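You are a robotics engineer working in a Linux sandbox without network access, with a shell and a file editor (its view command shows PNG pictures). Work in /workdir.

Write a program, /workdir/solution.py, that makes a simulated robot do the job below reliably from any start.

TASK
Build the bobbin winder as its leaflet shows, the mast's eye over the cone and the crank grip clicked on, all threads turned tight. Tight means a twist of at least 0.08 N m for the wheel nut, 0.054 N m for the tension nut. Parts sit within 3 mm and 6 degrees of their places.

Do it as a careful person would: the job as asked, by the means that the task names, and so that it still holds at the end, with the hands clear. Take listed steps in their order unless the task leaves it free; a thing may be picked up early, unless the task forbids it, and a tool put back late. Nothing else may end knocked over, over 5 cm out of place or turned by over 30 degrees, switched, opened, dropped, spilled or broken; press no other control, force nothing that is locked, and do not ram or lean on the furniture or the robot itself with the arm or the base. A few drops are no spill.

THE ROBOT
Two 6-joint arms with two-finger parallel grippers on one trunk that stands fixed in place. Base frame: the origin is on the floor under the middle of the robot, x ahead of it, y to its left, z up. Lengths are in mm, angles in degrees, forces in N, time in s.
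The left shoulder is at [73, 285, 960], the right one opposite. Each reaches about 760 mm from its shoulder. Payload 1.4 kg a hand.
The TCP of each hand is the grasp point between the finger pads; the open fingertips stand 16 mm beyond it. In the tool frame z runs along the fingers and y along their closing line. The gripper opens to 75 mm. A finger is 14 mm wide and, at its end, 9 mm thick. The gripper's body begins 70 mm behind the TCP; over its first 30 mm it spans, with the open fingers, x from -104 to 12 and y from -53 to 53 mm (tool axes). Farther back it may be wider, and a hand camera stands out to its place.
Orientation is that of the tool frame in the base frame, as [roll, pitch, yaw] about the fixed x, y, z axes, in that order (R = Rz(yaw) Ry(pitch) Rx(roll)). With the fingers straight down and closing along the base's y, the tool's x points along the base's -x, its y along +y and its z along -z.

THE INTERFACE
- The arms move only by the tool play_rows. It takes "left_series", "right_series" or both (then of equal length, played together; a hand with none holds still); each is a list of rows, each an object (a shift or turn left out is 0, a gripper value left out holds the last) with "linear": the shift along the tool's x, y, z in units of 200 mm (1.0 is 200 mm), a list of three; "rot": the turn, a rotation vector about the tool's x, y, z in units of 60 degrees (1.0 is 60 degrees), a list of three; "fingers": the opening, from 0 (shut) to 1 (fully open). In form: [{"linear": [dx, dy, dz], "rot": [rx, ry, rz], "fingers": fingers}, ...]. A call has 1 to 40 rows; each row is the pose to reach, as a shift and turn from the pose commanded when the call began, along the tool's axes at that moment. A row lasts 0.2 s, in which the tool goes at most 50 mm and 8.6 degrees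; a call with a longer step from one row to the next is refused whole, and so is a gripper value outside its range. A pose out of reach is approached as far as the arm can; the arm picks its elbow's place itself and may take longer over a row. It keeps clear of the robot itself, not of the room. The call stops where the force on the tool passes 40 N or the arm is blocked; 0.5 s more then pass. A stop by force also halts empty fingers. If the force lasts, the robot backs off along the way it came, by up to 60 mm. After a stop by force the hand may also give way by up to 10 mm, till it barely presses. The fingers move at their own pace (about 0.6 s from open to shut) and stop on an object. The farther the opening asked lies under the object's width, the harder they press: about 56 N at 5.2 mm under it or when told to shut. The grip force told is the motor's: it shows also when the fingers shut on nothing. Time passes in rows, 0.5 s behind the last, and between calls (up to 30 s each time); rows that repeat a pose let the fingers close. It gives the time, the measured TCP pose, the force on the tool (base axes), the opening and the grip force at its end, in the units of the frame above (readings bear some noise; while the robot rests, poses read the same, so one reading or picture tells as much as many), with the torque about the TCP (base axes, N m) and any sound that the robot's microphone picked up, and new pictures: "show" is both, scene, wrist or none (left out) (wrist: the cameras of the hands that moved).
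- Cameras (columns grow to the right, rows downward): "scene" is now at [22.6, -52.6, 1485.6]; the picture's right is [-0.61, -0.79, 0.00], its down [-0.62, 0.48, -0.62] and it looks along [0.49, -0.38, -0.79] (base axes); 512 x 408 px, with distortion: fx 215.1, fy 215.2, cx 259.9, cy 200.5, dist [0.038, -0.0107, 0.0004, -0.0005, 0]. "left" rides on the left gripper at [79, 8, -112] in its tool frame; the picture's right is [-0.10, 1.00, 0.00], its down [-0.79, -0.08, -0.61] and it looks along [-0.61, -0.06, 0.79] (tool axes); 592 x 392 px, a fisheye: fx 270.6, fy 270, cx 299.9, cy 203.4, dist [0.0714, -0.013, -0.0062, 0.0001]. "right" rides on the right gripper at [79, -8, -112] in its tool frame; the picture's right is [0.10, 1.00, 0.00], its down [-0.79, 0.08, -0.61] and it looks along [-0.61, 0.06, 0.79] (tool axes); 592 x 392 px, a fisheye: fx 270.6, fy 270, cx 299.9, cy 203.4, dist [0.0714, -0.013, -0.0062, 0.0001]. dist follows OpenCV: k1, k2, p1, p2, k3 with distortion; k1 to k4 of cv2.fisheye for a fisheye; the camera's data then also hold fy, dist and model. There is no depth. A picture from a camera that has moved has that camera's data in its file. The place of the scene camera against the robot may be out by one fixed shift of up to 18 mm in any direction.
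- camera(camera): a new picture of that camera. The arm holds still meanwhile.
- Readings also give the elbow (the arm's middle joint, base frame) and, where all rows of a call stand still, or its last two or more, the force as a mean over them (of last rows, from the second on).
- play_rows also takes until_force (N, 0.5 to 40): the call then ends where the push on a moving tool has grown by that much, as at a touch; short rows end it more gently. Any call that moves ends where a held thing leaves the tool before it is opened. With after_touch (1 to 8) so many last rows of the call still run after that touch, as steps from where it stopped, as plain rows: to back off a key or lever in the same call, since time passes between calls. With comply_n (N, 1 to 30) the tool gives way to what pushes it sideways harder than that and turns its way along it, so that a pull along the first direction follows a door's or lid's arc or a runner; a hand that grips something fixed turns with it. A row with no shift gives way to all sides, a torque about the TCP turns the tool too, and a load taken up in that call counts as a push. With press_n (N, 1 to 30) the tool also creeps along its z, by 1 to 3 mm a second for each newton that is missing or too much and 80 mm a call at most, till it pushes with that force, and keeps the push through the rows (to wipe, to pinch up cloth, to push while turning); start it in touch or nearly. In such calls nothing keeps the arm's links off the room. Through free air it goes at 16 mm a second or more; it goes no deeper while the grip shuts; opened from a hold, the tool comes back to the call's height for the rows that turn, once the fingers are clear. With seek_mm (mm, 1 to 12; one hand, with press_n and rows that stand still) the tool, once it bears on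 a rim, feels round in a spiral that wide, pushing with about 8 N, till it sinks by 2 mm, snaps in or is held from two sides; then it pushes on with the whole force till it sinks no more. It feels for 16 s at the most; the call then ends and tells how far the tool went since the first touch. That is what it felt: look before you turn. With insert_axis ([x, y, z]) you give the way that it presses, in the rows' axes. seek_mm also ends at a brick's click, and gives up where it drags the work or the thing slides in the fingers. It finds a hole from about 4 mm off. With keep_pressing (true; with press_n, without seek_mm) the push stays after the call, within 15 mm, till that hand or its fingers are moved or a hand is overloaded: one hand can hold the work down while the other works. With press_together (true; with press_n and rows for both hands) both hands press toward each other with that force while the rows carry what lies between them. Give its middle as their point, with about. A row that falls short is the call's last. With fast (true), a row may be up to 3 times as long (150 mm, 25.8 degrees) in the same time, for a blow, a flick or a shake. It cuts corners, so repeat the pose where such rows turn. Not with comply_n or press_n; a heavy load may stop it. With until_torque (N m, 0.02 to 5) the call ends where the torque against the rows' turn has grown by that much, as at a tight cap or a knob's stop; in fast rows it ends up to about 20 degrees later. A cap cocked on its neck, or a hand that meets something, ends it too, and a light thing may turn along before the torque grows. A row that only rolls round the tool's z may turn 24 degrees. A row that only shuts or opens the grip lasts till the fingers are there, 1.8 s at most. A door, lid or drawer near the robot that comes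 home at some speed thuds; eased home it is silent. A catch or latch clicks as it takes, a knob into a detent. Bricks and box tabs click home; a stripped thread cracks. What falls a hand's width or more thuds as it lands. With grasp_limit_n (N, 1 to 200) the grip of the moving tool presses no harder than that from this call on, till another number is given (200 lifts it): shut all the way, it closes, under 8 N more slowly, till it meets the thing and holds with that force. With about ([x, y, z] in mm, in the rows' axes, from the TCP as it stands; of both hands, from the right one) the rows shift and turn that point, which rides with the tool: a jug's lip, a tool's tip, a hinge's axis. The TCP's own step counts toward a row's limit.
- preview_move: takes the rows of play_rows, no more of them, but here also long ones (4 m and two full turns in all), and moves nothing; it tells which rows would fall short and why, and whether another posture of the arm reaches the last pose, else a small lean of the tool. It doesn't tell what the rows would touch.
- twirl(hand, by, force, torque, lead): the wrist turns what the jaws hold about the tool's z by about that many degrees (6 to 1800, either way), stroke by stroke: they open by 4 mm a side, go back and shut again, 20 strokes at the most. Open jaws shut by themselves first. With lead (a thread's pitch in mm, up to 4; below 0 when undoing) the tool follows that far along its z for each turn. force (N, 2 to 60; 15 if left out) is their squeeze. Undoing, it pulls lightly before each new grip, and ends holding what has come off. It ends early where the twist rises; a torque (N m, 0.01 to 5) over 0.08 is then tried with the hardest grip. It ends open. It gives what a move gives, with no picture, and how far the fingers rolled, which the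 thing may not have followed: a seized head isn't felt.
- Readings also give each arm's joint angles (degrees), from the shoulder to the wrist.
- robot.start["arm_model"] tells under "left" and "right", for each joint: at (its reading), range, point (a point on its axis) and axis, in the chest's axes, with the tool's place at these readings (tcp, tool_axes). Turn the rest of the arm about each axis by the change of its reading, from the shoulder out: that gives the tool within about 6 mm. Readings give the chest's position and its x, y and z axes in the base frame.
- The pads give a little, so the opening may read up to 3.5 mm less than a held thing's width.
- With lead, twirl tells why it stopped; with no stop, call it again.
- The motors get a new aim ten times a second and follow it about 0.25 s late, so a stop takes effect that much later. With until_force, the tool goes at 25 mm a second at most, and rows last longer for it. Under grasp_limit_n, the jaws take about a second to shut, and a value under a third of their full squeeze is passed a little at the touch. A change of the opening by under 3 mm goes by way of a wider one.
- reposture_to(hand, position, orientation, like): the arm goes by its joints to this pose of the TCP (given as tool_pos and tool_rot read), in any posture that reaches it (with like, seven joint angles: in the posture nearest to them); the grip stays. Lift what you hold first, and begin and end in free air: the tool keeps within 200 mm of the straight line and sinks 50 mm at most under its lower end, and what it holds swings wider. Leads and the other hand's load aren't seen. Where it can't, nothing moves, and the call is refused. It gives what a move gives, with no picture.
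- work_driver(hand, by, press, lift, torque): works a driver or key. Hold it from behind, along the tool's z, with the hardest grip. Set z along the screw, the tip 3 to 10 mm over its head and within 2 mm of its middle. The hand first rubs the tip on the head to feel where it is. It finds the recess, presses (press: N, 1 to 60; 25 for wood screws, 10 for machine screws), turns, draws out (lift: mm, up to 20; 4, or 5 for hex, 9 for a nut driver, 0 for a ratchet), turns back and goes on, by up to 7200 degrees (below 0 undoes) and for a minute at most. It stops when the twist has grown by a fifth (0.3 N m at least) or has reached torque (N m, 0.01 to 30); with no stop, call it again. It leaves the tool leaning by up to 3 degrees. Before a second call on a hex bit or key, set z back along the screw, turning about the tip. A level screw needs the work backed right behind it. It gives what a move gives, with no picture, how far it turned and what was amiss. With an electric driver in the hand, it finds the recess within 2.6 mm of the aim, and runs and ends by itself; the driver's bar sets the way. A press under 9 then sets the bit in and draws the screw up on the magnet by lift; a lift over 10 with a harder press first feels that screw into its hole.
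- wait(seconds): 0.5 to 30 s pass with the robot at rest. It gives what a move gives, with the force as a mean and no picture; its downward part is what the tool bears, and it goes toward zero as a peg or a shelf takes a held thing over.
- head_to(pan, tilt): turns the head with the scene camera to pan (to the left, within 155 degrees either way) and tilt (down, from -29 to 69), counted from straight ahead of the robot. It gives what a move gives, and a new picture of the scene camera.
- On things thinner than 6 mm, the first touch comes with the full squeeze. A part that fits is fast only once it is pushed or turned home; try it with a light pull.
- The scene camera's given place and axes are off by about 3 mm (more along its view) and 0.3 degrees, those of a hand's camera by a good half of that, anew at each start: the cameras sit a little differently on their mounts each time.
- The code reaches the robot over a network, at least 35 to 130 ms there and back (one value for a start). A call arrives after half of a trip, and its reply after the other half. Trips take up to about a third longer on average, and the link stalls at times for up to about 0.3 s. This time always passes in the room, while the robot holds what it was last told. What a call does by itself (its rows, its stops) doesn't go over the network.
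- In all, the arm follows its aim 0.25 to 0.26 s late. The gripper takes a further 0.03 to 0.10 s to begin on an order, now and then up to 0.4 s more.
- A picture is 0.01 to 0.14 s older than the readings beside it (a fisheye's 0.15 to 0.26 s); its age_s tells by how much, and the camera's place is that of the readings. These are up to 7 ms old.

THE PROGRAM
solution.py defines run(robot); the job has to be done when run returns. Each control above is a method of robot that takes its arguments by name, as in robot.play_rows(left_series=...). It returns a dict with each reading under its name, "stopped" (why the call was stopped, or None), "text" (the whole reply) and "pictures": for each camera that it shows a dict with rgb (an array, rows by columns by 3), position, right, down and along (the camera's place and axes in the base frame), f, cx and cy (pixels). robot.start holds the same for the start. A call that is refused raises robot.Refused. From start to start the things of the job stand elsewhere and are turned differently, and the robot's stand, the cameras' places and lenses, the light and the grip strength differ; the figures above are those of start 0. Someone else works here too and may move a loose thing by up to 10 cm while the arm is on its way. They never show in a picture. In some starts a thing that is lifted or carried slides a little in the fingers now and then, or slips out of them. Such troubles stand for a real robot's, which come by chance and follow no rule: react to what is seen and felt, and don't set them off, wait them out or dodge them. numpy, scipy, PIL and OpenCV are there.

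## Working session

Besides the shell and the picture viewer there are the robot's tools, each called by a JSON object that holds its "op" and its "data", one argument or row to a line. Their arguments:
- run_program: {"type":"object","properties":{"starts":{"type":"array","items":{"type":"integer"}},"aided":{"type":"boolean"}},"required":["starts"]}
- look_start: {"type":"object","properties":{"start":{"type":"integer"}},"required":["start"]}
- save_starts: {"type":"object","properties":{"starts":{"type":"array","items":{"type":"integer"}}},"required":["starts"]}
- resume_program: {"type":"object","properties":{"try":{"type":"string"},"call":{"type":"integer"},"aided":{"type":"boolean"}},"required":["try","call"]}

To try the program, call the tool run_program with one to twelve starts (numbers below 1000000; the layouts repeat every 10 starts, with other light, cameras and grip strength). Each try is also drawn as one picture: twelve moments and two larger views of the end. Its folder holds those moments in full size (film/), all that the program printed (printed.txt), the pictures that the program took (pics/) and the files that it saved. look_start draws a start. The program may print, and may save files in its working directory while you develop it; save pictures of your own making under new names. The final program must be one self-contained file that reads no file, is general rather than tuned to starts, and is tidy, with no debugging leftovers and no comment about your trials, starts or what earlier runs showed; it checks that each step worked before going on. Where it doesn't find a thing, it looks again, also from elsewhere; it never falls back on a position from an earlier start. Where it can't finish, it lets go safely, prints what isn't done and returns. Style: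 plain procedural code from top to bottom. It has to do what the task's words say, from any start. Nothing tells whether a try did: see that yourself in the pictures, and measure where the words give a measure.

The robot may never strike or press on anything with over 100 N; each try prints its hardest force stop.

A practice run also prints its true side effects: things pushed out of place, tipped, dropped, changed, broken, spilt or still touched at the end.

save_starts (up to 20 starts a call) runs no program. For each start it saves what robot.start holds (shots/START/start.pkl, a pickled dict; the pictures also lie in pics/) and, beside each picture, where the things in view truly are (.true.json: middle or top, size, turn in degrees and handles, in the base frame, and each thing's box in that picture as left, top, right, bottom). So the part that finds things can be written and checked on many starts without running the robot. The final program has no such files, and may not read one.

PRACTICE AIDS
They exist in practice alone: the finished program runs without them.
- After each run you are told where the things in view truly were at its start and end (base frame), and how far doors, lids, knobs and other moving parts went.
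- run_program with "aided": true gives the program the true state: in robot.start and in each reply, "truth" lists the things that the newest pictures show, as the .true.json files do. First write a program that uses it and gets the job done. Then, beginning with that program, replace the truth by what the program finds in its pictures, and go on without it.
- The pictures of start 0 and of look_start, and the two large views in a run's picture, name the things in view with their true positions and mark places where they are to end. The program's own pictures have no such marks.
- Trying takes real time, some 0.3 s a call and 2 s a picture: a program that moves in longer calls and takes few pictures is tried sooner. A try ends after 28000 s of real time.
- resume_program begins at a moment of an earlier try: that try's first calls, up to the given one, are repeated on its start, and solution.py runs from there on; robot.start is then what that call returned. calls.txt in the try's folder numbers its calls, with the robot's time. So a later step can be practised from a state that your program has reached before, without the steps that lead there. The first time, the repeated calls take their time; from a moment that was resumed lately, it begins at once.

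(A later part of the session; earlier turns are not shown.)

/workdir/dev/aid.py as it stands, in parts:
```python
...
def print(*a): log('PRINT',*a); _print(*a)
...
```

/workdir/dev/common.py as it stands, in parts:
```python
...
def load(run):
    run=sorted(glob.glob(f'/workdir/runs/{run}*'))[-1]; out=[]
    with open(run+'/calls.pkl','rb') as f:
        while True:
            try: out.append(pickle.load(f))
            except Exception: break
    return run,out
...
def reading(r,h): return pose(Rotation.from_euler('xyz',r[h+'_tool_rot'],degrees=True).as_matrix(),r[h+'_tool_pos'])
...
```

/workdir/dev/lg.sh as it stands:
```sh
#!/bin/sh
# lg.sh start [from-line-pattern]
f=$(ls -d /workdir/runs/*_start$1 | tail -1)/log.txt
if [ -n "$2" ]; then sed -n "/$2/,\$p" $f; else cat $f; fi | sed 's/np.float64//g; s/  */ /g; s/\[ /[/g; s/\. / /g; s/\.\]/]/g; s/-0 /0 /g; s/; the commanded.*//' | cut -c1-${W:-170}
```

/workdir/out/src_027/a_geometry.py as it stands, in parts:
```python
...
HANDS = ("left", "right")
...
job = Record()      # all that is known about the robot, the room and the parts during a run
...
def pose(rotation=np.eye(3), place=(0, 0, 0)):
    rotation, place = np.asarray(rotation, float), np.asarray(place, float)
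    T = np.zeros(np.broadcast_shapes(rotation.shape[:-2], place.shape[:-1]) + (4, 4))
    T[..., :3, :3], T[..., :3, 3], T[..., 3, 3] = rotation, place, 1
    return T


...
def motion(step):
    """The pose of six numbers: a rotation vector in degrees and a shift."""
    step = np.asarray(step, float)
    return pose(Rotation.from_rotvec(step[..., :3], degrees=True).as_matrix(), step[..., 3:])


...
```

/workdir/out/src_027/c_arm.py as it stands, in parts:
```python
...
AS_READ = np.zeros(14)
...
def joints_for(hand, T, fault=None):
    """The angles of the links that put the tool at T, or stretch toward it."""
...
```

{"op": "run_program", "data": {
  "starts": [80,81,82,83,84,85,86,87,88,89],
  "aided": true
}}

```text
start 80: the program ran to its end; ended at 76 s after 45 calls; force stops 0; side effects: none; picture: runs/027_start80/film.png
truly, at the start (base frame, mm): winder base middle [572.0, -241.0, 772.0], turned -82.0 degrees; thrust washer middle [402.0, -104.0, 755.0], turned -80.0 degrees; drive wheel middle [468.0, -608.0, 753.0], turned 116.0 degrees; winder spindle middle [496.0, -476.0, 758.0], turned 66.0 degrees; rubber tyre middle [407.0, -299.0, 744.0], turned -126.0 degrees; plastic bobbin middle [342.0, -234.0, 746.0], turned -16.0 degrees; tension disc middle [412.0, -163.0, 755.0], turned -80.0 degrees; tension disc middle [422.0, -222.0, 755.0], turned -80.0 degrees; tension spring middle [383.0, -387.0, 748.0], turned 47.0 degrees; cone rod middle [589.0, -444.0, 788.0], turned -81.0 degrees; cone seat middle [356.0, -513.0, 754.0], turned 75.0 degrees; winding cone middle [280.0, -401.0, 788.0], turned 39.0 degrees; thread mast middle [524.0, -548.0, 748.0], turned 77.0 degrees; wheel nut middle [424.0, -436.0, 745.0],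 turned 25.0 degrees; crank grip middle [459.0, -349.0, 757.0], turned 119.0 degrees; tension nut middle [296.0, -256.0, 745.0], turned -93.0 degrees
truly, at the end (base frame, mm): winder base middle [572.0, -241.0, 772.0], turned -82.0 degrees; thrust washer middle [402.0, -104.0, 755.0], turned -80.0 degrees; drive wheel middle [468.0, -608.0, 753.0], turned 116.0 degrees; winder spindle middle [496.0, -476.0, 758.0], turned 66.0 degrees; rubber tyre middle [407.0, -299.0, 744.0], turned -126.0 degrees; plastic bobbin middle [342.0, -234.0, 746.0], turned -16.0 degrees; tension disc middle [412.0, -163.0, 755.0], turned -80.0 degrees; tension disc middle [422.0, -222.0, 755.0], turned -80.0 degrees; tension spring middle [383.0, -387.0, 748.0], turned 47.0 degrees; cone rod middle [589.0, -444.0, 788.0], turned -81.0 degrees; cone seat middle [356.0, -513.0, 754.0], turned 75.0 degrees; winding cone middle [280.0, -401.0, 788.0], turned 39.0 degrees; thread mast middle [524.0, -548.0, 748.0], turned 77.0 degrees; wheel nut middle [424.0, -436.0, 745.0], turned 25.0 degrees; crank grip middle [459.0, -349.0, 757.0], turned 119.0 degrees; tension nut middle [296.0, -256.0, 745.0], turned -93.0 degrees
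Not done (something holds the left arm back): washer, wheel, wheel nut, crank grip, spindle, tyre, bobbin, disc, disc, spring, tension nut, rod, seat, cone, mast

start 81: the program ran to its end; ended at 1595 s after 763 calls; force stops 0; side effects: none; picture: runs/027_start81/film.png
truly, at the start (base frame, mm): winder base middle [465.0, 166.0, 772.0], turned -33.0 degrees; thrust washer middle [266.0, 175.0, 755.0], turned -42.0 degrees; drive wheel middle [453.0, -85.0, 753.0], turned 125.0 degrees; winder spindle middle [250.0, 81.0, 758.0], turned 180.0 degrees; rubber tyre middle [396.0, 36.0, 744.0], turned -114.0 degrees; plastic bobbin middle [206.0, 208.0, 746.0], turned 58.0 degrees; tension disc middle [311.0, 135.0, 755.0], turned -42.0 degrees; tension disc middle [355.0, 94.0, 755.0], turned -42.0 degrees; tension spring middle [320.0, -62.0, 748.0], turned -120.0 degrees; cone rod middle [642.0, -20.0, 788.0], turned -44.0 degrees; cone seat middle [618.0, -129.0, 754.0], turned 120.0 degrees; winding cone middle [496.0, -254.0, 788.0], turned 149.0 degrees; thread mast middle [513.0, -150.0, 765.0], turned 40.0 degrees; wheel nut middle [368.0, -47.0, 745.0], turned 169.0 degrees; crank grip middle [211.0, 11.0, 757.0], turned -85.0 degrees; tension nut middle [292.0, -10.0, 745.0], turned 162.0 degrees
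truly, at the end (base frame, mm): winder base middle [465.0, 166.0, 772.0], turned -33.0 degrees; drive wheel middle [508.0, 138.0, 778.0], turned -157.0 degrees; winder spindle middle [555.0, 106.0, 779.0], turned -139.0 degrees; rubber tyre middle [554.0, 106.0, 769.0], turned -111.0 degrees; plastic bobbin middle [554.0, 106.0, 788.0], turned -132.0 degrees; tension disc middle [430.0, 159.0, 775.0], turned -13.0 degrees; tension disc middle [430.0, 159.0, 780.0], turned -55.0 degrees; tension spring middle [431.0, 159.0, 790.0], turned -91.0 degrees; cone seat middle [382.0, 214.0, 774.0], turned -171.0 degrees; winding cone middle [382.0, 214.0, 812.0], turned -162.0 degrees; thread mast middle [412.0, 214.0, 824.0], turned -33.0 degrees; wheel nut middle [508.0, 137.0, 797.0], turned 47.0 degrees; crank grip middle [495.0, 167.0, 792.0], turned 44.0 degrees; tension nut middle [430.0, 159.0, 803.0], turned -13.0 degrees; strap ring middle [202.0, 336.0, 755.0], turned -45.0 degrees; ring saddle middle [163.0, 297.0, 757.0], turned -45.0 degrees

start 82: the program ran to its end; ended at 1894 s after 979 calls; force stops 0; side effects: none; picture: runs/027_start82/film.png
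truly, at the start (base frame, mm): winder base middle [544.0, 168.0, 772.0], turned 141.0 degrees; thrust washer middle [368.0, 122.0, 755.0], turned -43.0 degrees; drive wheel middle [632.0, -73.0, 753.0], turned -133.0 degrees; winder spindle middle [456.0, -102.0, 758.0], turned -34.0 degrees; rubber tyre middle [388.0, -8.0, 744.0], turned -118.0 degrees; plastic bobbin middle [293.0, 42.0, 746.0], turned 127.0 degrees; tension disc middle [411.0, 81.0, 755.0], turned -43.0 degrees; tension disc middle [455.0, 39.0, 755.0], turned -43.0 degrees; tension spring middle [475.0, 104.0, 748.0], turned 170.0 degrees; cone rod middle [690.0, 64.0, 788.0], turned -41.0 degrees; cone seat middle [540.0, -34.0, 754.0], turned 119.0 degrees; winding cone middle [526.0, -196.0, 788.0], turned 33.0 degrees; thread mast middle [692.0, -200.0, 748.0], turned 101.0 degrees; wheel nut middle [445.0, -36.0, 745.0], turned -64.0 degrees; crank grip middle [335.0, 221.0, 757.0], turned 14.0 degrees; tension nut middle [658.0, -183.0, 745.0], turned -73.0 degrees
truly, at the end (base frame, mm): winder base middle [544.0, 168.0, 772.0], turned 141.0 degrees; drive wheel middle [504.0, 201.0, 778.0], turned -41.0 degrees; winder spindle middle [460.0, 237.0, 779.0], turned -27.0 degrees; rubber tyre middle [460.0, 237.0, 769.0], turned -113.0 degrees; plastic bobbin middle [461.0, 237.0, 788.0], turned 142.0 degrees; tension disc middle [580.0, 172.0, 775.0], turned -18.0 degrees; tension disc middle [579.0, 173.0, 780.0], turned -18.0 degrees; tension spring middle [579.0, 173.0, 790.0], turned -174.0 degrees; cone seat middle [622.0, 113.0, 774.0], turned 144.0 degrees; winding cone middle [625.0, 112.0, 812.0], turned 77.0 degrees; thread mast middle [517.0, 120.0, 824.0], turned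 -39.0 degrees; wheel nut middle [504.0, 201.0, 797.0], turned 177.0 degrees; crank grip middle [483.0, 177.0, 792.0], turned 68.0 degrees; tension nut middle [579.0, 172.0, 803.0], turned 135.0 degrees; ring saddle middle [205.0, 325.0, 757.0], turned -45.0 degrees; ring saddle middle [269.0, 262.0, 757.0], turned -45.0 degrees
Trying the cone again: the cone didn't go on
Trying the mast again: something holds the left arm back
Trying the mast again: something holds the left arm back
Trying the mast again: something holds the left arm back
Trying the mast again: something holds the left arm back
Trying the mast again: something holds the left arm back
Trying the mast again: something holds the left arm back
Trying the mast again: something holds the left arm back
Not done (the mast could not be fitted): mast

start 83: the program ran to its end; ended at 1663 s after 883 calls; force stops 0; side effects: none; picture: runs/027_start83/film.png
truly, at the start (base frame, mm): winder base middle [487.0, -197.0, 772.0], turned -90.0 degrees; thrust washer middle [340.0, -14.0, 755.0], turned -81.0 degrees; drive wheel middle [343.0, -314.0, 753.0], turned -98.0 degrees; winder spindle middle [208.0, -16.0, 758.0], turned 98.0 degrees; rubber tyre middle [215.0, -149.0, 744.0], turned 131.0 degrees; plastic bobbin middle [262.0, -315.0, 746.0], turned 50.0 degrees; tension disc middle [349.0, -73.0, 755.0], turned -81.0 degrees; tension disc middle [358.0, -133.0, 755.0], turned -81.0 degrees; tension spring middle [247.0, -240.0, 748.0], turned 157.0 degrees; cone rod middle [490.0, -403.0, 788.0], turned -89.0 degrees; cone seat middle [313.0, -211.0, 754.0], turned 174.0 degrees; winding cone middle [288.0, -473.0, 788.0], turned 137.0 degrees; thread mast middle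 [428.0, -465.0, 748.0], turned -136.0 degrees; wheel nut middle [352.0, 73.0, 745.0], turned -74.0 degrees; crank grip middle [474.0, -4.0, 757.0], turned 34.0 degrees; tension nut middle [213.0, -345.0, 745.0], turned 145.0 degrees
truly, at the end (base frame, mm): winder base middle [486.0, -197.0, 772.0], turned -90.0 degrees; drive wheel middle [486.0, -249.0, 778.0], turned -100.0 degrees; winder spindle middle [486.0, -305.0, 779.0], turned -11.0 degrees; rubber tyre middle [486.0, -305.0, 769.0], turned 2.0 degrees; plastic bobbin middle [487.0, -305.0, 788.0], turned 51.0 degrees; tension disc middle [462.0, -172.0, 780.0], turned -102.0 degrees; cone seat middle [483.0, -102.0, 774.0], turned 166.0 degrees; winding cone middle [485.0, -104.0, 812.0], turned -162.0 degrees; thread mast middle [498.0, -127.0, 824.0], turned -90.0 degrees; wheel nut middle [486.0, -249.0, 797.0], turned 89.0 degrees; crank grip middle [455.0, -243.0, 792.0], turned -6.0 degrees; rivet post middle [240.0, 250.0, 752.0], turned -90.0 degrees; dome nut middle [300.0, 250.0, 746.0], turned -90.0 degrees; rivet post middle [240.0, 202.0, 752.0], turned -90.0 degrees; dome nut middle [300.0, 202.0, 746.0], turned -90.0 degrees; ring saddle middle [375.0, 235.0, 757.0], turned -90.0 degrees
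Trying the cone again: the cone isn't where it was
Trying the cone again: the cone isn't where it was
Trying the cone again: the cone isn't where it was
The cone shows poorly in its place, and nowhere else.

start 84: the program ran to its end; ended at 1589 s after 824 calls; force stops 0; side effects: none; picture: runs/027_start84/film.png
truly, at the start (base frame, mm): winder base middle [552.0, 203.0, 772.0], turned -48.0 degrees; thrust washer middle [338.0, 206.0, 755.0], turned -45.0 degrees; drive wheel middle [575.0, -41.0, 753.0], turned 77.0 degrees; winder spindle middle [356.0, 59.0, 758.0], turned -127.0 degrees; rubber tyre middle [393.0, 295.0, 744.0], turned -150.0 degrees; plastic bobbin middle [313.0, 82.0, 746.0], turned 162.0 degrees; tension disc middle [380.0, 164.0, 755.0], turned -45.0 degrees; tension disc middle [423.0, 121.0, 755.0], turned -45.0 degrees; tension spring middle [551.0, -161.0, 748.0], turned -141.0 degrees; cone rod middle [681.0, 81.0, 788.0], turned -39.0 degrees; cone seat middle [497.0, 51.0, 754.0], turned 132.0 degrees; winding cone middle [619.0, -138.0, 788.0], turned 131.0 degrees; thread mast middle [664.0, -70.0, 749.0], turned 81.0 degrees; wheel nut middle [258.0, 188.0, 745.0], turned 70.0 degrees; crank grip middle [430.0, 194.0, 757.0], turned -174.0 degrees; tension nut middle [663.0, 16.0, 745.0], turned -163.0 degrees
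truly, at the end (base frame, mm): winder base middle [552.0, 203.0, 772.0], turned -48.0 degrees; drive wheel middle [586.0, 164.0, 778.0], turned 177.0 degrees; winder spindle middle [624.0, 123.0, 779.0], turned -113.0 degrees; rubber tyre middle [624.0, 123.0, 769.0], turned -175.0 degrees; plastic bobbin middle [624.0, 122.0, 788.0], turned -115.0 degrees; tension disc middle [517.0, 204.0, 775.0], turned -19.0 degrees; tension disc middle [516.0, 205.0, 780.0], turned -32.0 degrees; tension spring middle [515.0, 204.0, 790.0], turned -120.0 degrees; cone seat middle [485.0, 270.0, 774.0], turned 159.0 degrees; winding cone middle [487.0, 270.0, 812.0], turned 160.0 degrees; thread mast middle [513.0, 263.0, 824.0], turned -48.0 degrees; wheel nut middle [587.0, 164.0, 797.0], turned -30.0 degrees; crank grip middle [588.0, 196.0, 792.0], turned -109.0 degrees; tension nut middle [516.0, 204.0, 803.0], turned 45.0 degrees; ring saddle middle [233.0, 368.0, 757.0], turned -45.0 degrees; dome nut middle [208.0, 287.0, 746.0], turned -45.0 degrees
The mast shows poorly in its place, and nowhere else.

start 85: the program ran to its end; ended at 1820 s after 912 calls; force stops 0; side effects: none; picture: runs/027_start85/film.png
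truly, at the start (base frame, mm): winder base middle [486.0, 178.0, 772.0], turned -45.0 degrees; thrust washer middle [280.0, 213.0, 755.0], turned -74.0 degrees; drive wheel middle [529.0, -59.0, 753.0], turned -41.0 degrees; winder spindle middle [549.0, 242.0, 758.0], turned -138.0 degrees; rubber tyre middle [686.0, -59.0, 744.0], turned -55.0 degrees; plastic bobbin middle [629.0, -114.0, 746.0], turned 37.0 degrees; tension disc middle [297.0, 156.0, 755.0], turned -74.0 degrees; tension disc middle [314.0, 98.0, 755.0], turned -74.0 degrees; tension spring middle [470.0, 10.0, 748.0], turned -104.0 degrees; cone rod middle [652.0, 85.0, 788.0], turned -30.0 degrees; cone seat middle [257.0, 35.0, 754.0], turned 22.0 degrees; winding cone middle [518.0, -224.0, 788.0], turned -180.0 degrees; thread mast middle [716.0, 6.0, 759.0], turned -5.0 degrees; wheel nut middle [377.0, 33.0, 745.0], turned 78.0 degrees; crank grip middle [333.0, -16.0, 757.0], turned -59.0 degrees; tension nut middle [506.0, 44.0, 745.0], turned -64.0 degrees
truly, at the end (base frame, mm): winder base middle [486.0, 178.0, 772.0], turned -45.0 degrees; drive wheel middle [523.0, 142.0, 778.0], turned -64.0 degrees; winder spindle middle [562.0, 101.0, 779.0], turned -149.0 degrees; rubber tyre middle [562.0, 101.0, 769.0], turned -54.0 degrees; plastic bobbin middle [562.0, 102.0, 788.0], turned 78.0 degrees; tension disc middle [451.0, 179.0, 780.0], turned 35.0 degrees; tension disc middle [451.0, 179.0, 775.0], turned -35.0 degrees; tension spring middle [451.0, 179.0, 790.0], turned -92.0 degrees; cone seat middle [416.0, 243.0, 774.0], turned 69.0 degrees; winding cone middle [415.0, 242.0, 812.0], turned -120.0 degrees; thread mast middle [716.0, 6.0, 759.0], turned -5.0 degrees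; wheel nut middle [523.0, 141.0, 797.0], turned -60.0 degrees; crank grip middle [494.0, 128.0, 792.0], turned 17.0 degrees; tension nut middle [451.0, 179.0, 803.0], turned -145.0 degrees; ring saddle middle [198.0, 332.0, 757.0], turned -45.0 degrees; strap ring middle [237.0, 371.0, 755.0], turned -45.0 degrees
Trying the tyre again: the tyre isn't where it was
Trying the cone again: the cone didn't go on
Trying the cone again: the cone didn't go on
Trying the cone again: the cone has left the hand
Trying the mast again: no hand can bring the mast to its place
Trying the mast again: no hand can bring the mast to its place
Trying the mast again: no hand can bring the mast to its place
Trying the mast again: no hand can bring the mast to its place
Trying the mast again: no hand can bring the mast to its place
Trying the mast again: no hand can bring the mast to its place
Trying the mast again: no hand can bring the mast to its place
Trying the mast again: no hand can bring the mast to its place
Not done (the mast could not be fitted): mast

start 86: the program ran to its end; ended at 1099 s after 586 calls; force stops 0; side effects: none; picture: runs/027_start86/film.png
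truly, at the start (base frame, mm): winder base middle [432.0, 217.0, 772.0], turned -50.0 degrees; thrust washer middle [252.0, 123.0, 755.0], turned -80.0 degrees; drive wheel middle [531.0, -44.0, 753.0], turned 117.0 degrees; winder spindle middle [371.0, -124.0, 758.0], turned -7.0 degrees; rubber tyre middle [249.0, 266.0, 744.0], turned -25.0 degrees; plastic bobbin middle [344.0, -71.0, 746.0], turned 146.0 degrees; tension disc middle [262.0, 64.0, 755.0], turned -80.0 degrees; tension disc middle [271.0, 5.0, 755.0], turned -80.0 degrees; tension spring middle [433.0, -165.0, 748.0], turned 29.0 degrees; cone rod middle [584.0, 90.0, 788.0], turned -46.0 degrees; cone seat middle [701.0, -28.0, 754.0], turned -160.0 degrees; winding cone middle [534.0, -212.0, 788.0], turned 8.0 degrees; thread mast middle [680.0, -105.0, 750.0], turned -49.0 degrees; wheel nut middle [438.0, 75.0, 745.0], turned -21.0 degrees; crank grip middle [366.0, 145.0, 757.0], turned 0.0 degrees; tension nut middle [411.0, -38.0, 745.0], turned -139.0 degrees
truly, at the end (base frame, mm): winder base middle [432.0, 217.0, 772.0], turned -50.0 degrees; drive wheel middle [465.0, 177.0, 778.0], turned -148.0 degrees; winder spindle middle [502.0, 135.0, 779.0], turned -2.0 degrees; rubber tyre middle [502.0, 135.0, 769.0], turned -3.0 degrees; plastic bobbin middle [502.0, 135.0, 788.0], turned 172.0 degrees; tension disc middle [397.0, 220.0, 775.0], turned -20.0 degrees; tension disc middle [396.0, 220.0, 780.0], turned -30.0 degrees; tension spring middle [405.0, 215.0, 790.0], turned 61.0 degrees; cone rod middle [584.0, 90.0, 788.0], turned -46.0 degrees; cone seat middle [701.0, -28.0, 754.0], turned -160.0 degrees; winding cone middle [534.0, -212.0, 788.0], turned 8.0 degrees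; thread mast middle [680.0, -105.0, 750.0], turned -49.0 degrees; wheel nut middle [465.0, 177.0, 797.0], turned -90.0 degrees; crank grip middle [449.0, 204.0, 792.0], turned -39.0 degrees; tension nut middle [411.0, -38.0, 745.0], turned -139.0 degrees; strap ring middle [202.0, 336.0, 755.0], turned -45.0 degrees
Trying the spring again: the fingers missed the spring
Trying the spring again: the fingers missed the spring
Trying the spring again: the fingers missed the spring
Trying the spring again: the fingers missed the spring
Trying the spring again: the fingers missed the spring
Trying the spring again: the fingers missed the spring
Trying the spring again: the fingers missed the spring
Not done (the spring could not be fitted): spring, tension nut, rod, seat, cone, mast

start 87: the program ran to its end; ended at 1515 s after 755 calls; force stops 0; side effects: none; picture: runs/027_start87/film.png
truly, at the start (base frame, mm): winder base middle [522.0, -210.0, 772.0], turned 72.0 degrees; thrust washer middle [390.0, -170.0, 755.0], turned -90.0 degrees; drive wheel middle [421.0, -620.0, 753.0], turned -175.0 degrees; winder spindle middle [270.0, -196.0, 758.0], turned 98.0 degrees; rubber tyre middle [356.0, -527.0, 744.0], turned -84.0 degrees; plastic bobbin middle [364.0, -92.0, 746.0], turned 90.0 degrees; tension disc middle [390.0, -230.0, 755.0], turned -90.0 degrees; tension disc middle [390.0, -290.0, 755.0], turned -90.0 degrees; tension spring middle [507.0, -611.0, 748.0], turned 75.0 degrees; cone rod middle [577.0, -500.0, 788.0], turned -94.0 degrees; cone seat middle [365.0, -367.0, 754.0], turned -65.0 degrees; winding cone middle [504.0, -404.0, 788.0], turned -48.0 degrees; thread mast middle [366.0, -508.0, 748.0], turned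 -156.0 degrees; wheel nut middle [318.0, -102.0, 745.0], turned -124.0 degrees; crank grip middle [329.0, -197.0, 757.0], turned 177.0 degrees; tension nut middle [440.0, -412.0, 745.0], turned 163.0 degrees
truly, at the end (base frame, mm): winder base middle [522.0, -210.0, 772.0], turned 72.0 degrees; drive wheel middle [537.0, -161.0, 778.0], turned -94.0 degrees; winder spindle middle [555.0, -107.0, 779.0], turned 92.0 degrees; rubber tyre middle [554.0, -107.0, 769.0], turned -31.0 degrees; plastic bobbin middle [555.0, -107.0, 788.0], turned 73.0 degrees; tension disc middle [538.0, -241.0, 780.0], turned -78.0 degrees; tension disc middle [538.0, -241.0, 775.0], turned -48.0 degrees; tension spring middle [537.0, -240.0, 790.0], turned 98.0 degrees; cone rod middle [497.0, -302.0, 788.0], turned -81.0 degrees; cone seat middle [497.0, -302.0, 774.0], turned -62.0 degrees; winding cone middle [497.0, -302.0, 812.0], turned -35.0 degrees; thread mast middle [489.0, -272.0, 825.0], turned 74.0 degrees; wheel nut middle [538.0, -160.0, 797.0], turned 75.0 degrees; crank grip middle [506.0, -158.0, 792.0], turned 173.0 degrees; tension nut middle [538.0, -241.0, 803.0], turned -1.0 degrees; disc board middle [390.0, -230.0, 746.0], turned -90.0 degrees

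start 88: the program ran to its end; ended at 842 s after 437 calls; force stops 0; side effects: none; picture: runs/027_start88/film.png
truly, at the start (base frame, mm): winder base middle [523.0, 51.0, 772.0], turned -35.0 degrees; thrust washer middle [325.0, 85.0, 755.0], turned -45.0 degrees; drive wheel middle [540.0, -182.0, 753.0], turned -48.0 degrees; winder spindle middle [264.0, 121.0, 758.0], turned 173.0 degrees; rubber tyre middle [302.0, -31.0, 744.0], turned 124.0 degrees; plastic bobbin middle [523.0, -289.0, 746.0], turned -155.0 degrees; tension disc middle [368.0, 42.0, 755.0], turned -45.0 degrees; tension disc middle [410.0, 0.0, 755.0], turned -45.0 degrees; tension spring middle [347.0, -106.0, 748.0], turned -52.0 degrees; cone rod middle [696.0, -54.0, 788.0], turned -59.0 degrees; cone seat middle [426.0, 216.0, 754.0], turned 157.0 degrees; winding cone middle [583.0, -265.0, 788.0], turned -67.0 degrees; thread mast middle [655.0, -100.0, 764.0], turned 22.0 degrees; wheel nut middle [393.0, -123.0, 745.0], turned -121.0 degrees; crank grip middle [472.0, -73.0, 757.0], turned 88.0 degrees; tension nut middle [291.0, 176.0, 745.0], turned 112.0 degrees
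truly, at the end (base frame, mm): winder base middle [523.0, 51.0, 772.0], turned -35.0 degrees; drive wheel middle [566.0, 21.0, 778.0], turned -64.0 degrees; winder spindle middle [264.0, 121.0, 758.0], turned 173.0 degrees; rubber tyre middle [302.0, -31.0, 744.0], turned 124.0 degrees; plastic bobbin middle [523.0, -289.0, 746.0], turned -155.0 degrees; tension disc middle [368.0, 42.0, 755.0], turned -45.0 degrees; tension disc middle [410.0, 0.0, 755.0], turned -45.0 degrees; tension spring middle [347.0, -106.0, 748.0], turned -52.0 degrees; cone rod middle [696.0, -54.0, 788.0], turned -59.0 degrees; cone seat middle [426.0, 216.0, 754.0], turned 157.0 degrees; winding cone middle [583.0, -265.0, 788.0], turned -67.0 degrees; thread mast middle [423.0, -136.0, 748.0], turned 19.0 degrees; wheel nut middle [566.0, 21.0, 797.0], turned 85.0 degrees; crank grip middle [537.0, 8.0, 792.0], turned 87.0 degrees; tension nut middle [291.0, 176.0, 745.0], turned 112.0 degrees; strap ring middle [209.0, 329.0, 755.0], turned -45.0 degrees
Trying the spindle again: the spindle isn't where it was
Trying the spindle again: the spindle isn't where it was
Trying the spindle again: the spindle isn't where it was
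Trying the spindle again: the spindle isn't where it was
Trying the spindle again: the spindle isn't where it was
Trying the spindle again: the spindle isn't where it was
Trying the spindle again: the spindle isn't where it was
Trying the spindle again: the spindle isn't where it was
Not done (the spindle could not be fitted): spindle, tyre, bobbin, disc, disc, spring, tension nut, rod, seat, cone, mast

start 89: the program ran to its end; ended at 1760 s after 916 calls; force stops 0; side effects: none; picture: runs/027_start89/film.png
truly, at the start (base frame, mm): winder base middle [563.0, 168.0, 772.0], turned 135.0 degrees; thrust washer middle [337.0, 119.0, 755.0], turned -36.0 degrees; drive wheel middle [642.0, -180.0, 753.0], turned -144.0 degrees; winder spindle middle [519.0, 50.0, 758.0], turned -122.0 degrees; rubber tyre middle [389.0, 216.0, 744.0], turned -160.0 degrees; plastic bobbin middle [544.0, -93.0, 746.0], turned -173.0 degrees; tension disc middle [385.0, 83.0, 755.0], turned -36.0 degrees; tension disc middle [434.0, 48.0, 755.0], turned -36.0 degrees; cone rod middle [663.0, 25.0, 789.0], turned -50.0 degrees; cone seat middle [487.0, -10.0, 754.0], turned 117.0 degrees; winding cone middle [489.0, -120.0, 788.0], turned 81.0 degrees; thread mast middle [734.0, -23.0, 765.0], turned 39.0 degrees; wheel nut middle [424.0, 150.0, 745.0], turned -14.0 degrees; crank grip middle [274.0, 219.0, 757.0], turned -55.0 degrees; tension nut middle [325.0, 12.0, 745.0], turned -144.0 degrees; ring saddle middle [233.0, 297.0, 757.0], turned -45.0 degrees
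truly, at the end (base frame, mm): winder base middle [563.0, 168.0, 772.0], turned 135.0 degrees; drive wheel middle [526.0, 204.0, 778.0], turned -95.0 degrees; winder spindle middle [487.0, 244.0, 779.0], turned -167.0 degrees; rubber tyre middle [487.0, 244.0, 769.0], turned 153.0 degrees; plastic bobbin middle [487.0, 245.0, 788.0], turned -174.0 degrees; tension disc middle [598.0, 168.0, 780.0], turned -25.0 degrees; tension disc middle [599.0, 168.0, 775.0], turned -15.0 degrees; tension spring middle [598.0, 168.0, 790.0], turned -82.0 degrees; cone rod middle [663.0, 25.0, 789.0], turned -50.0 degrees; cone seat middle [487.0, -10.0, 754.0], turned 117.0 degrees; winding cone middle [489.0, -120.0, 788.0], turned 81.0 degrees; thread mast middle [734.0, -23.0, 765.0], turned 39.0 degrees; wheel nut middle [527.0, 204.0, 797.0], turned -145.0 degrees; crank grip middle [495.0, 207.0, 792.0], turned -4.0 degrees; tension nut middle [599.0, 168.0, 803.0], turned 37.0 degrees; ring saddle middle [233.0, 297.0, 757.0], turned -45.0 degrees
Trying the rod again: the rod was not found
Trying the rod again: the rod was not found
Trying the rod again: the rod was not found
Trying the rod again: the rod was not found
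Trying the rod again: the rod was not found
Trying the rod again: the rod was not found
Trying the rod again: the rod was not found
Trying the rod again: the rod was not found
Not done (the rod could not be fitted): rod, seat, cone, mast
```

```bash
cd /workdir; cat runs/027_start80/log.txt | cut -c1-200; for s in 81 82 83 84 85 86 87 88 89; do echo "== $s"; grep -E "STEP|END" runs/027_start$s/log.txt | sed -E 's/^\[([0-9]+) [0-9]+\] (STEP )?/\1 /' | tr '\n' '|' ; echo; done
```

```text
[32 54]   takeover moved [-0.1  0.1 -0.4  0.3  0.1  0. ] 1.8
[40 65] PRINT Not done (something holds the left arm back): washer, wheel, wheel nut, crank grip, spindle, tyre, bobbin, disc, disc, spring, tension nut, rod, seat, cone, mast
[45 76] END cpu 11.44
== 81
76 washer 0|108 wheel 0|176 wheel nut 0|258 crank grip 0|283 spindle 0|317 tyre 0|353 bobbin 0|382 disc 0|408 disc 0|444 spring 0|473 tension nut 0|560 rod 0|596 seat 0|643 cone 0|679 mast 0|763 END cpu 142.7|
== 82
73 washer 0|106 wheel 0|144 wheel nut 0|226 crank grip 0|256 spindle 0|286 tyre 0|341 bobbin 0|367 disc 0|399 disc 0|434 spring 0|466 tension nut 0|646 rod 0|692 seat 0|727 cone 0|761 cone 1|778 mast 0|863 mast 1|887 mast 2|902 mast 3|917 mast 4|932 mast 5|947 mast 6|962 mast 7|979 END cpu 167.26|
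== 83
78 washer 0|106 wheel 0|134 wheel nut 0|217 crank grip 0|249 spindle 0|275 tyre 0|310 bobbin 0|334 disc 0|362 disc 0|393 spring 0|429 tension nut 0|599 rod 0|623 seat 0|654 cone 0|669 cone 1|684 cone 2|699 cone 3|797 mast 0|883 END cpu 155.92|
== 84
76 washer 0|107 wheel 0|182 wheel nut 0|276 crank grip 0|307 spindle 0|337 tyre 0|376 bobbin 0|407 disc 0|436 disc 0|466 spring 0|502 tension nut 0|593 rod 0|628 seat 0|660 cone 0|691 mast 0|824 END cpu 148.24|
== 85
78 washer 0|113 wheel 0|140 wheel nut 0|222 crank grip 0|249 spindle 0|276 tyre 0|292 tyre 1|344 bobbin 0|382 disc 0|414 disc 0|442 spring 0|467 tension nut 0|554 rod 0|579 seat 0|649 cone 0|688 cone 1|726 cone 2|751 cone 3|790 mast 0|805 mast 1|820 mast 2|835 mast 3|850 mast 4|865 mast 5|880 mast 6|895 mast 7|912 END cpu 188.12|
== 86
90 washer 0|122 wheel 0|160 wheel nut 0|243 crank grip 0|279 spindle 0|307 tyre 0|350 bobbin 0|381 disc 0|412 disc 0|440 spring 0|488 spring 1|504 spring 2|520 spring 3|532 spring 4|545 spring 5|557 spring 6|571 spring 7|586 END cpu 102.31|
== 87
69 washer 0|106 wheel 0|135 wheel nut 0|217 crank grip 0|244 spindle 0|283 tyre 0|337 bobbin 0|363 disc 0|395 disc 0|426 spring 0|459 tension nut 0|545 rod 0|579 seat 0|609 cone 0|637 mast 0|715 mast 1|755 END cpu 133.14|
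== 88
78 washer 0|143 wheel 0|172 wheel nut 0|298 crank grip 0|337 spindle 0|351 spindle 1|363 spindle 2|375 spindle 3|387 spindle 4|399 spindle 5|411 spindle 6|423 spindle 7|437 END cpu 95.06|
== 89
78 washer 0|113 wheel 0|178 wheel nut 0|260 crank grip 0|288 spindle 0|312 tyre 0|359 bobbin 0|392 disc 0|418 disc 0|443 spring 0|468 tension nut 0|582 rod 0|622 rod 1|656 rod 2|690 rod 3|742 rod 4|776 rod 5|828 rod 6|862 rod 7|916 END cpu 181.87|
```

View /workdir/runs/027_start80/film.png

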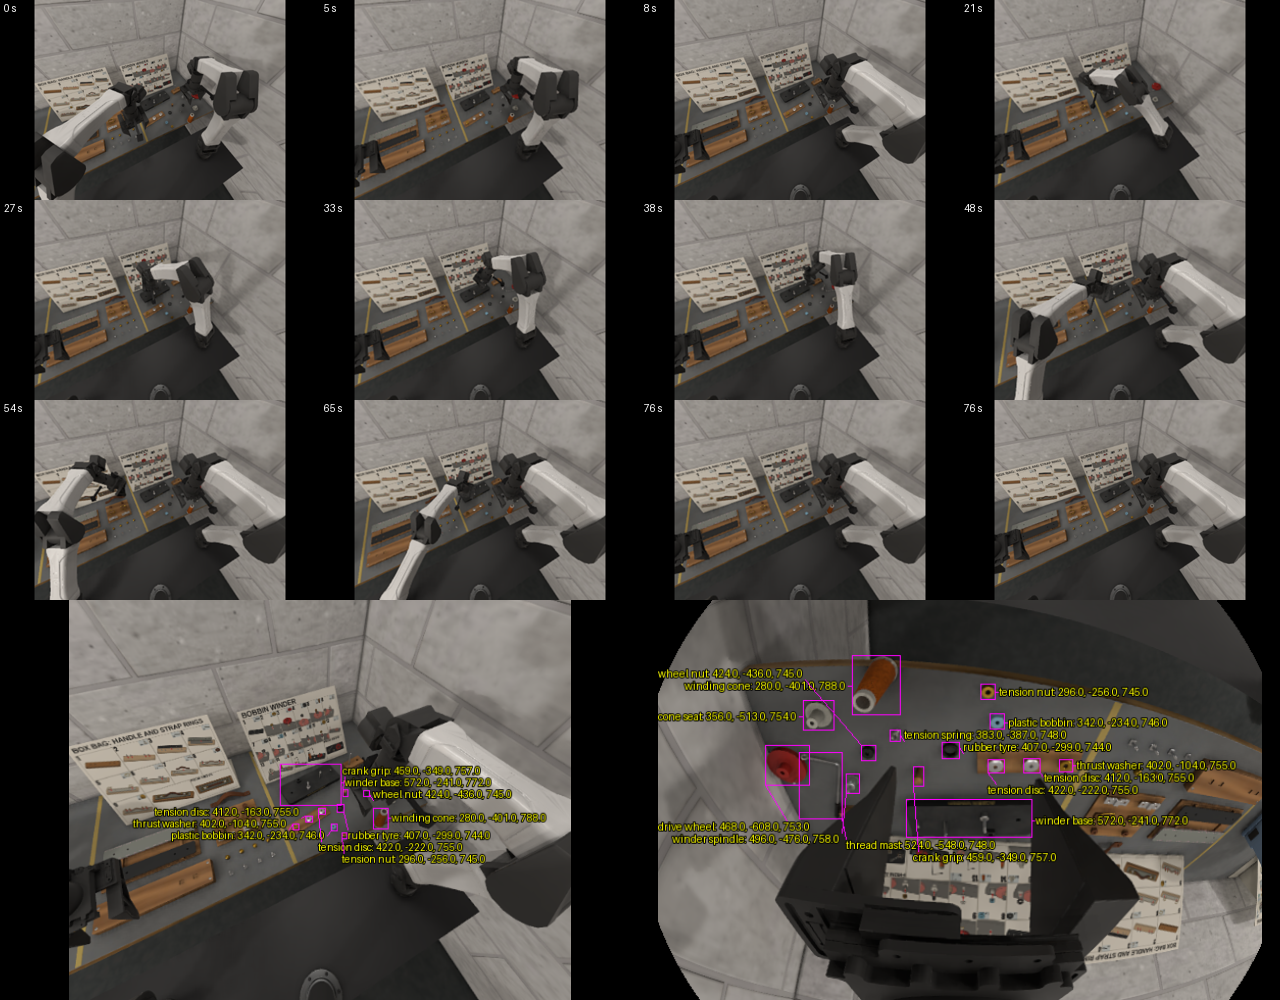

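```bash
cd /workdir; cat > dev/calls.py <<'E'
exec(open('/workdir/dev/common.py').read())
run,L=load(sys.argv[1]); a,b=int(sys.argv[2]),int(sys.argv[3]); job.arms={h:Record(fault=AS_READ) for h in HANDS}; aim={}
for e in L:
    if e[0]!='call': continue
    n,name,k,r=e[1:]
    if name=='start': aim={h:reading(r,h) for h in HANDS}
    if 'clock' not in r: continue
    for h in HANDS:
        rows=k.get(h+'_series')
        if name=='reposture_to' and k['hand']==h: aim[h]=pose(Rotation.from_euler('xyz',k['orientation'],degrees=True).as_matrix(),k['position'])
        elif rows and 'linear' in rows[-1]: aim[h]=aim[h]@motion(np.r_[np.multiply(rows[-1]['rot'],60),np.multiply(rows[-1]['linear'],200)])
        if a<=n<=b and (rows or k.get('hand')==h):
            q=joints_for(h,reading(r,h),AS_READ); ex=[l for l in r['text'].split('\n') if l.strip() and not l.startswith(('left','right','chest','head','clock'))]
            print(n,name[:4],h[0],len(rows or []),'q',q.round(1),'aim-q',(joints_for(h,aim[h],AS_READ)-q).round(1),'d',(aim[h]-reading(r,h))[:3,3].round(0),'F',r[h+'_wrist_force'],'w',r[h+'_grip_width'],r['stopped'] or '',ex or '')
    if r.get('stopped'): aim={h:reading(r,h) for h in HANDS}
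E
python dev/calls.py 027_start80 26 42; python dev/calls.py 027_start82 858 892
```

```text
26 repo l 0 q [  0.3 -21.6 114.3  77.2  -0.   -0. ] aim-q [ 0.1 -0.  -0.   0.  -0.1 -0.1] d [-0. -0.  0.] F [0.3, 0.4, -0.6] w 75.1  
27 play l 23 q [-46.8  43.   67.3  30.7  -0.7  -0.1] aim-q [-0.1  0.5 -0.4 -0.4 -0.1 -0.2] d [ 1. -3. -1.] F [-1.8, 2.6, -0.5] w 75.1  
29 repo l 0 q [-46.8  42.9  67.5  30.5  -0.7  -0.1] aim-q [-0.   0.1 -0.2  0.2 -0.  -0. ] d [-0. -0. -0.] F [0.2, -0.7, 0.1] w 75.1  
30 play l 8 q [-26.8  48.   46.1  58.5 -29.9 -42.6] aim-q [ 0.1  0.9 -1.7  1.1 -0.3 -0.1] d [ 1. -0. -0.] F [-0.8, 0.3, -0.2] w 75.1  
32 repo l 0 q [-26.9  48.   45.7  58.9 -29.8 -42.6] aim-q [ 0.1 -0.1  0.4 -0.3 -0.1 -0. ] d [ 0.  0. -1.] F [1.7, -0.3, 0.9] w 75.1  
33 play l 7 q [-39.4  47.3  59.2  36.5 -14.8 -17.9] aim-q [-0.1  0.1 -0.2 -0.1  0.2  0.3] d [ 1. -1.  1.] F [1.5, -0.5, -0.7] w 75.1  
35 repo l 0 q [-39.3  47.4  59.4  36.4 -14.9 -17.9] aim-q [-0.  -0.1 -0.2  0.1  0.1  0.1] d [ 0. -0.  2.] F [-1.0, 0.0, -0.1] w 75.1  
36 play l 7 q [-46.3  24.3  86.1  30.7  -1.   -0.6] aim-q [-0.2 -0.9  0.6 -0.2  0.4  0.4] d [-2.  1.  4.] F [1.6, -0.3, 0.1] w 75.1  
38 repo l 0 q [-46.3  24.4  86.4  30.6  -0.9  -0.6] aim-q [-0.  -0.  -0.3  0.1 -0.1 -0.1] d [ 0. -1.  2.] F [0.3, 1.6, -0.9] w 75.1  
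39 play l 9 q [-47.   68.1  33.2  41.2  -0.3   0.2] aim-q [-0.2  0.2 -2.6  0.8  0.1  0.2] d [ 2. -6. 13.] F [-0.5, 1.4, -0.9] w 75.1  
40 repo l 0 q [-47.   68.2  33.2  41.2  -0.3   0.2] aim-q [-0.  -0.2  0.   0.   0.   0. ] d [-0. -0.  2.] F [-0.7, -0.3, 0.1] w 75.1  
41 play l 2 q [-47.   68.5  33.   41.3  -0.2   0.2] aim-q [ 0.  -0.3  0.1 -0.2 -0.1 -0. ] d [ 0. -1.  3.] F [1.0, -1.0, 0.4] w 75.1  
42 play l 2 q [-47.   68.5  33.   41.3  -0.2   0.2] aim-q [ 0.  -0.3  0.1 -0.2 -0.1 -0. ] d [ 0. -1.  3.] F [0.4, -1.5, -0.1] w 75.1  
859 repo r 0 q [28.3 55.3 40.4 42.9  0.7  4.2] aim-q [ 0.1 -0.1  0.2 -0.1 -0.1 -0.1] d [-1.  0. -1.] F [-1.3, -0.2, 0.2] w 74.9  
860 play r 22 q [ -0.1 -21.3 113.8  75.3   0.1   5. ] aim-q [-0.1 -0.3  0.1  0.3  0.1  0.2] d [-2. -0.  0.] F [0.9, 0.4, 0.1] w 74.9  
861 repo l 0 q [  0.1 -21.7 114.1  76.4  -1.2  -2. ] aim-q [-0.  -0.   0.  -0.   0.1  0.1] d [ 0.  0. -0.] F [-0.9, -0.1, -0.2] w 75.0  
862 play l 17 q [-14.6  53.5  45.   71.5  -1.6  -2.9] aim-q [-0.4  0.6 -0.6 -0.1 -0.1  0.1] d [ 1. -4. -2.] F [-2.1, 0.4, 0.2] w 75.0  
864 repo l 0 q [-14.5  53.4  45.2  71.3  -1.6  -2.8] aim-q [-0.1  0.1 -0.2  0.2 -0.  -0. ] d [-0. -0. -0.] F [-0.1, 0.2, -0.1] w 75.0  
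865 play l 9 q [-10.4  51.6  51.9  38.4 -15.2 -19.5] aim-q [ 0.1 -0.3  0.2 -0.2 -0.3 -0.3] d [ 0. -0.  2.] F [1.2, -1.0, -0.3] w 75.0  
867 repo l 0 q [-10.5  51.4  52.4  38.1 -15.1 -19.3] aim-q [ 0.1  0.2 -0.5  0.3 -0.2 -0.1] d [1. 1. 1.] F [-1.3, 0.2, 0.0] w 75.0  
868 play l 11 q [-34.9  46.5  48.4  55.6  26.8  37.1] aim-q [-0.1 -0.3 -0.5  0.3  0.3  0.3] d [-0. -1.  5.] F [0.4, 0.8, -0.1] w 75.0  
870 repo l 0 q [-34.8  46.6  48.1  55.8  26.8  37.2] aim-q [-0.1 -0.1  0.3 -0.3  0.  -0. ] d [-0. -0.  0.] F [-0.1, 0.6, -0.1] w 75.0  
871 play l 11 q [-10.6  51.9  51.7  38.7 -15.1 -19.6] aim-q [ 0.2  0.1  0.4 -0.5 -0.4 -0.2] d [ 0.  1. -3.] F [-0.6, -0.1, -0.5] w 75.0  
873 repo l 0 q [-10.6  51.8  51.5  38.9 -15.  -19.5] aim-q [ 0.1  0.   0.3 -0.2 -0.1 -0.1] d [ 0.  0. -1.] F [-1.4, 0.1, -0.3] w 75.0  
874 play l 4 q [ -9.9  54.7  45.7  50.7 -11.1 -19.5] aim-q [ 0.1  1.5 -2.2  1.3  0.3  0. ] d [ 2.  1. -3.] F [-0.5, -0.7, 0.9] w 75.0  
876 repo l 0 q [-10.   54.8  45.4  50.8 -11.  -19.4] aim-q [ 0.1 -0.1  0.2 -0.1 -0.  -0.1] d [-0.  1.  0.] F [-0.3, 0.5, 0.2] w 75.0  
877 play l 5 q [-16.9  54.   42.7  42.8  -1.5  -3. ] aim-q [ 0.   0.4 -1.   0.1  0.1  0.3] d [ 2. -0.  2.] F [-1.1, -0.1, 0.0] w 75.0  
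879 repo l 0 q [-16.8  53.9  42.8  42.6  -1.7  -3. ] aim-q [-0.1  0.1 -0.2  0.2  0.1  0. ] d [-0. -0.  0.] F [0.4, 0.1, -0.3] w 75.0  
880 play l 11 q [-29.3  48.4  64.4  32.6  24.4  30.2] aim-q [-0.5  0.9  0.6  1.2 -0.6  0.9] d [-10.  -3. -14.] F [1.9, -0.2, 2.0] w 75.0  
881 repo l 0 q [-29.2  48.4  64.4  32.5  24.7  30.1] aim-q [-0.1 -0.   0.   0.1 -0.3  0.1] d [-1. -2. -0.] F [-2.4, 1.5, 0.4] w 75.0  
882 play l 2 q [-29.2  48.4  64.3  32.5  24.6  30.1] aim-q [-0.1  0.  -0.1 -0.   0.   0. ] d [ 0. -1.  0.] F [-0.2, 0.8, 0.9] w 75.0  
883 play l 2 q [-29.2  48.3  64.4  32.5  24.6  30.1] aim-q [-0.1  0.1 -0.1  0.   0.1 -0. ] d [ 0. -1.  0.] F [0.4, 0.8, 1.3] w 75.0  
884 play l 6 q [-31.4  41.7  66.5  37.9  25.6  32.1] aim-q [-0.1 -0.4 -0.   0.3  0.3  0.2] d [-1.  0.  3.] F [1.1, -1.2, 0.5] w 75.0  
885 repo l 0 q [-31.4  41.7  66.6  37.8  25.6  32. ] aim-q [-0.1  0.  -0.1  0.1  0.   0. ] d [-0. -0.  0.] F [-0.6, 0.5, -1.1] w 75.0  
886 play l 10 q [-15.3  53.4  45.1  69.9  -2.8  -1.8] aim-q [ 0.8  0.7 -0.7  1.9  1.1 -1. ] d [-3. 12. -3.] F [-0.9, -2.0, -0.8] w 75.0  
888 repo l 0 q [-15.4  53.4  45.1  69.7  -3.4  -1.5] aim-q [ 0.1  0.   0.   0.2  0.6 -0.4] d [ 0.  3. -0.] F [1.8, -1.6, -0.9] w 75.0  
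889 play l 8 q [-28.2  57.9  33.3  64.8  16.7  32.8] aim-q [-0.1  0.3 -0.3 -0.3  0.6  0.1] d [ 2. -1. -1.] F [-1.2, 0.3, 0.1] w 75.0  
891 repo l 0 q [-28.1  57.8  33.5  64.6  16.7  32.8] aim-q [-0.   0.1 -0.2  0.2  0.   0. ] d [-0. -0.  0.] F [-0.8, 0.3, 0.1] w 75.0  
892 play l 14 q [ -9.   60.5  28.4  67.2 -20.  -38.3] aim-q [ 0.1 -0.3  1.  -0.5 -0.4 -0.2] d [-1.  0. -2.] F [1.7, 0.4, 0.7] w 75.0  
```

```bash
cd /workdir; cat dev/l2.sh dev/pics.py; W=150 dev/l2.sh 82 725 905
```

```text
#!/bin/sh
# l2.sh start from to
/workdir/dev/lg.sh $1 | awk -v a=$2 -v b=$3 '{n=substr($1,2)+0} n>=a && n<=b' | grep -v "CHECK\|RESULT" | sed 's/^\[\([0-9]*\) [0-9]*\]/\1/; s/ slip \[[^]]*\] sc/ sc/; s/ \]/]/g' | cut -c1-${W:-120}
# pics.py run:n,n ... : raw pictures with the last held fit
exec(open('/workdir/dev/common.py').read())
ims=[]; sc=float(os.environ.get('SC',1))
for arg in sys.argv[1:]:
    r,ns=arg.split(':'); run,L=load(r); allv=[e[1] for e in L if e[0]=='view']
    for n in map(int,ns.split(',')):
        n=min(allv,key=lambda m:abs(m-n)); v=get_view(run,L,n); im=canvas(v,sc,.8); txt=''
        fs=[e for e in L if e[0]=='fit' and e[1]==n and isinstance(e[2],str)]; best={}
        for e in fs:
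            if e[2] not in best or e[5]>=best[e[2]][5]: best[e[2]]=e
        for (k,e),col in zip(best.items(),[(0,255,0),(0,0,255),(255,255,0),(255,0,255)]*5):
            v.T=e[7]; txt+=f' {k} {e[5]:.2f}/{e[6]}'
            if not os.environ.get('RAW'): draw(im,v,SHAPES[k],e[4],sc,col,e[8],9)
        ims.append(label(im[::-1,::-1] if os.environ.get('FLIP') else im,f'{r[-2:]}:{n}{txt}'))
sheet(ims,int(os.environ.get('COLS',3)))
727 seated True 1 seen [-0.2 -0.1 0.5] true [-0.1 0.1 0 0]
727 STEP cone 0
730 see cone insp 0.71 0.66 [-1.6 -1.7 1]
730 pick cone left tilt 55 at [0 7 77]
731 takeover moved [0.1 0.4 -0.4 0.1 -0.1 -0.1] 1.6
733 see cone pick 0.63 0.69 [-2.2 1.5 0.4]
735 see cone pick 0.63 0.73 [-0.4 1.8 -0.2]
738 see cone pick 0.64 0.72 [-0.3 0.2 -0.2]
741 picked w 28.6 sc 0.61 slip [0.6 0.4 0 0.3 0.9 -0.3] err [-5.5 -0.1 -0.1 0]
741 work yaw -60.0 stroke 0.0 tilt 56
744 near [0.3 0.4 13.2] true [-4.6 -2.3 12.5 1] sc 0.6 0.0
746 touch [1.2 -0.5 -18.5] true [-4 -3.1 -18.5 1] sc 0.55 0.88
748 touch [1 0.5 -36.2] true [-4.6 -2.3 -36.5 1] sc 0.59 0.76
750 touch [-6.7 -1.8 -42.6] true [-10.5 -4.5 -42.5 2] sc 0.58 0.72
750 cone lowered False
750 withdraw
758 PRINT Trying the cone again: the cone didn't go on
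761 STEP cone 1
761 work yaw -50.0 stroke 0.0 tilt 55
764 near [-0.1 -1.5 13.1] true [-3.5 -5.3 12.5 0] sc 0.58 0.0
766 touch [0.6 0.2 -18.1] true [-3.3 -3.9 -17.5 1] sc 0.55 0.58
768 touch [0.3 0.8 -34.2] true [-4 -3.1 -34.5 1] sc 0.59 0.66
770 touch [0.8 0.4 -50.4] true [-4 -3.1 -50.5 1] sc 0.61 0.72
772 touch [-0.8 0.3 -63.1] true [-5.4 -2.9 -63.5 1] sc 0.59 0.72
774 touch [0.3 1.3 -65.9] true [-4.6 -2.3 -65.5 0] sc 0.55 0.66
774 cone lowered True
778 seated True 1 seen [1.7 1.6 0] true [-3.2 -2.5 0.5 0]
778 STEP mast 0
789 inspect mast True [-1.7 -1.7 -1.2 92]
789 pick mast right tilt -32 at [4 -7 84]
792 see mast pick 0.48 0.93 [-0.7 1.5 1.7]
795 see mast pick 0.61 0.92 [-0.5 -0.8 0.2]
800 picked w 2.0 sc 0.66 slip [0.1 -0.2 -3.3 0.5 0.2 -1.5] err [-3 -1.6 0.3 92]
800 work yaw 180.0 stroke 0.0 tilt 60
803 near [-1.8 -2.3 17.6] true [-2.8 -3.1 15.4 1] sc 0.78 0.69
805 near [-0.4 -2.8 6.2] true [-1.6 -2.7 5.3 2] sc 0.71 0.72
806 in? False [0.4 2.2 -0.4]
807 touch [1.1 1.2 1] true [-0.3 2.8 0.2 1] sc 0.7 0.69
808 rub [-0.1 0.5] 2.0 [3.2 0.4 1.1]
808 in? False [3.2 0.4 1.1]
809 rub [-2 0.2] 2.7 [2.7 0.4 1.2]
809 in? False [2.7 0.4 1.2]
809 withdraw
814 near [0.3 0.2 14.4] true [-1.1 1 14 1] sc 0.64 0.68
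816 in? False [0.4 2.8 -1.5]
817 touch [1.1 2.5 1.6] true [-2.6 4.4 0.2 1] sc 0.69 0.56
818 rub [-0.3 0] 2.2 [3.5 -0.5 1.6]
818 in? False [3.5 -0.5 1.6]
819 rub [-2.4 0.3] 2.9 [0 0.6 1.6]
819 in? False [0 0.6 1.6]
819 withdraw
824 near [-2 -2 12.4] true [-4.2 -0.7 13.2 1] sc 0.71 0.72
826 in? False [0 2.3 -1.4]
827 touch [-0.2 2.2 0.2] true [-3.2 4.3 -0.1 1] sc 0.72 0.72
828 rub [-0.3 -0.5] 2.4 [0.3 5.8 -13.3]
828 in? True [0.3 5.8 -13.3]
831 push 4 [-0.2 2 -24.4]
832 touch [-0.2 0.9 -24.3] true [-0.3 -0.6 -23.8 1] sc 0.72 0.64
832 lowered True
844 FIND AGAIN mast
845 takeover moved [0.1 0.2 -0.5 0.3 0 -0.1] 1.7
858 find mast True 4 [211.6 128.1 47.5 2]
858 seated False 3 seen [-102.4 -101.9 -3] true [109.1 26.2 44.5 2]
863 STEP mast 1
867 takeover moved [-0.1 -0.2 0.5 -0.3 0.2 0.1] 1.0
872 inspect mast False [217.1 128.4 46.9 2]
872 FIND AGAIN mast
881 PRINT Trying the mast again: something holds the left arm back
887 STEP mast 2
888 takeover moved [-0.1 0 0 -0.2 -0.6 0.4] 2.4
896 takeover moved [0.2 0 0.1 -0.1 0.9 -0.5] 0.8
896 PRINT Trying the mast again: something holds the left arm back
902 STEP mast 3
903 takeover moved [-0.1 0 0 -0.4 -0.6 0.2] 2.5
```

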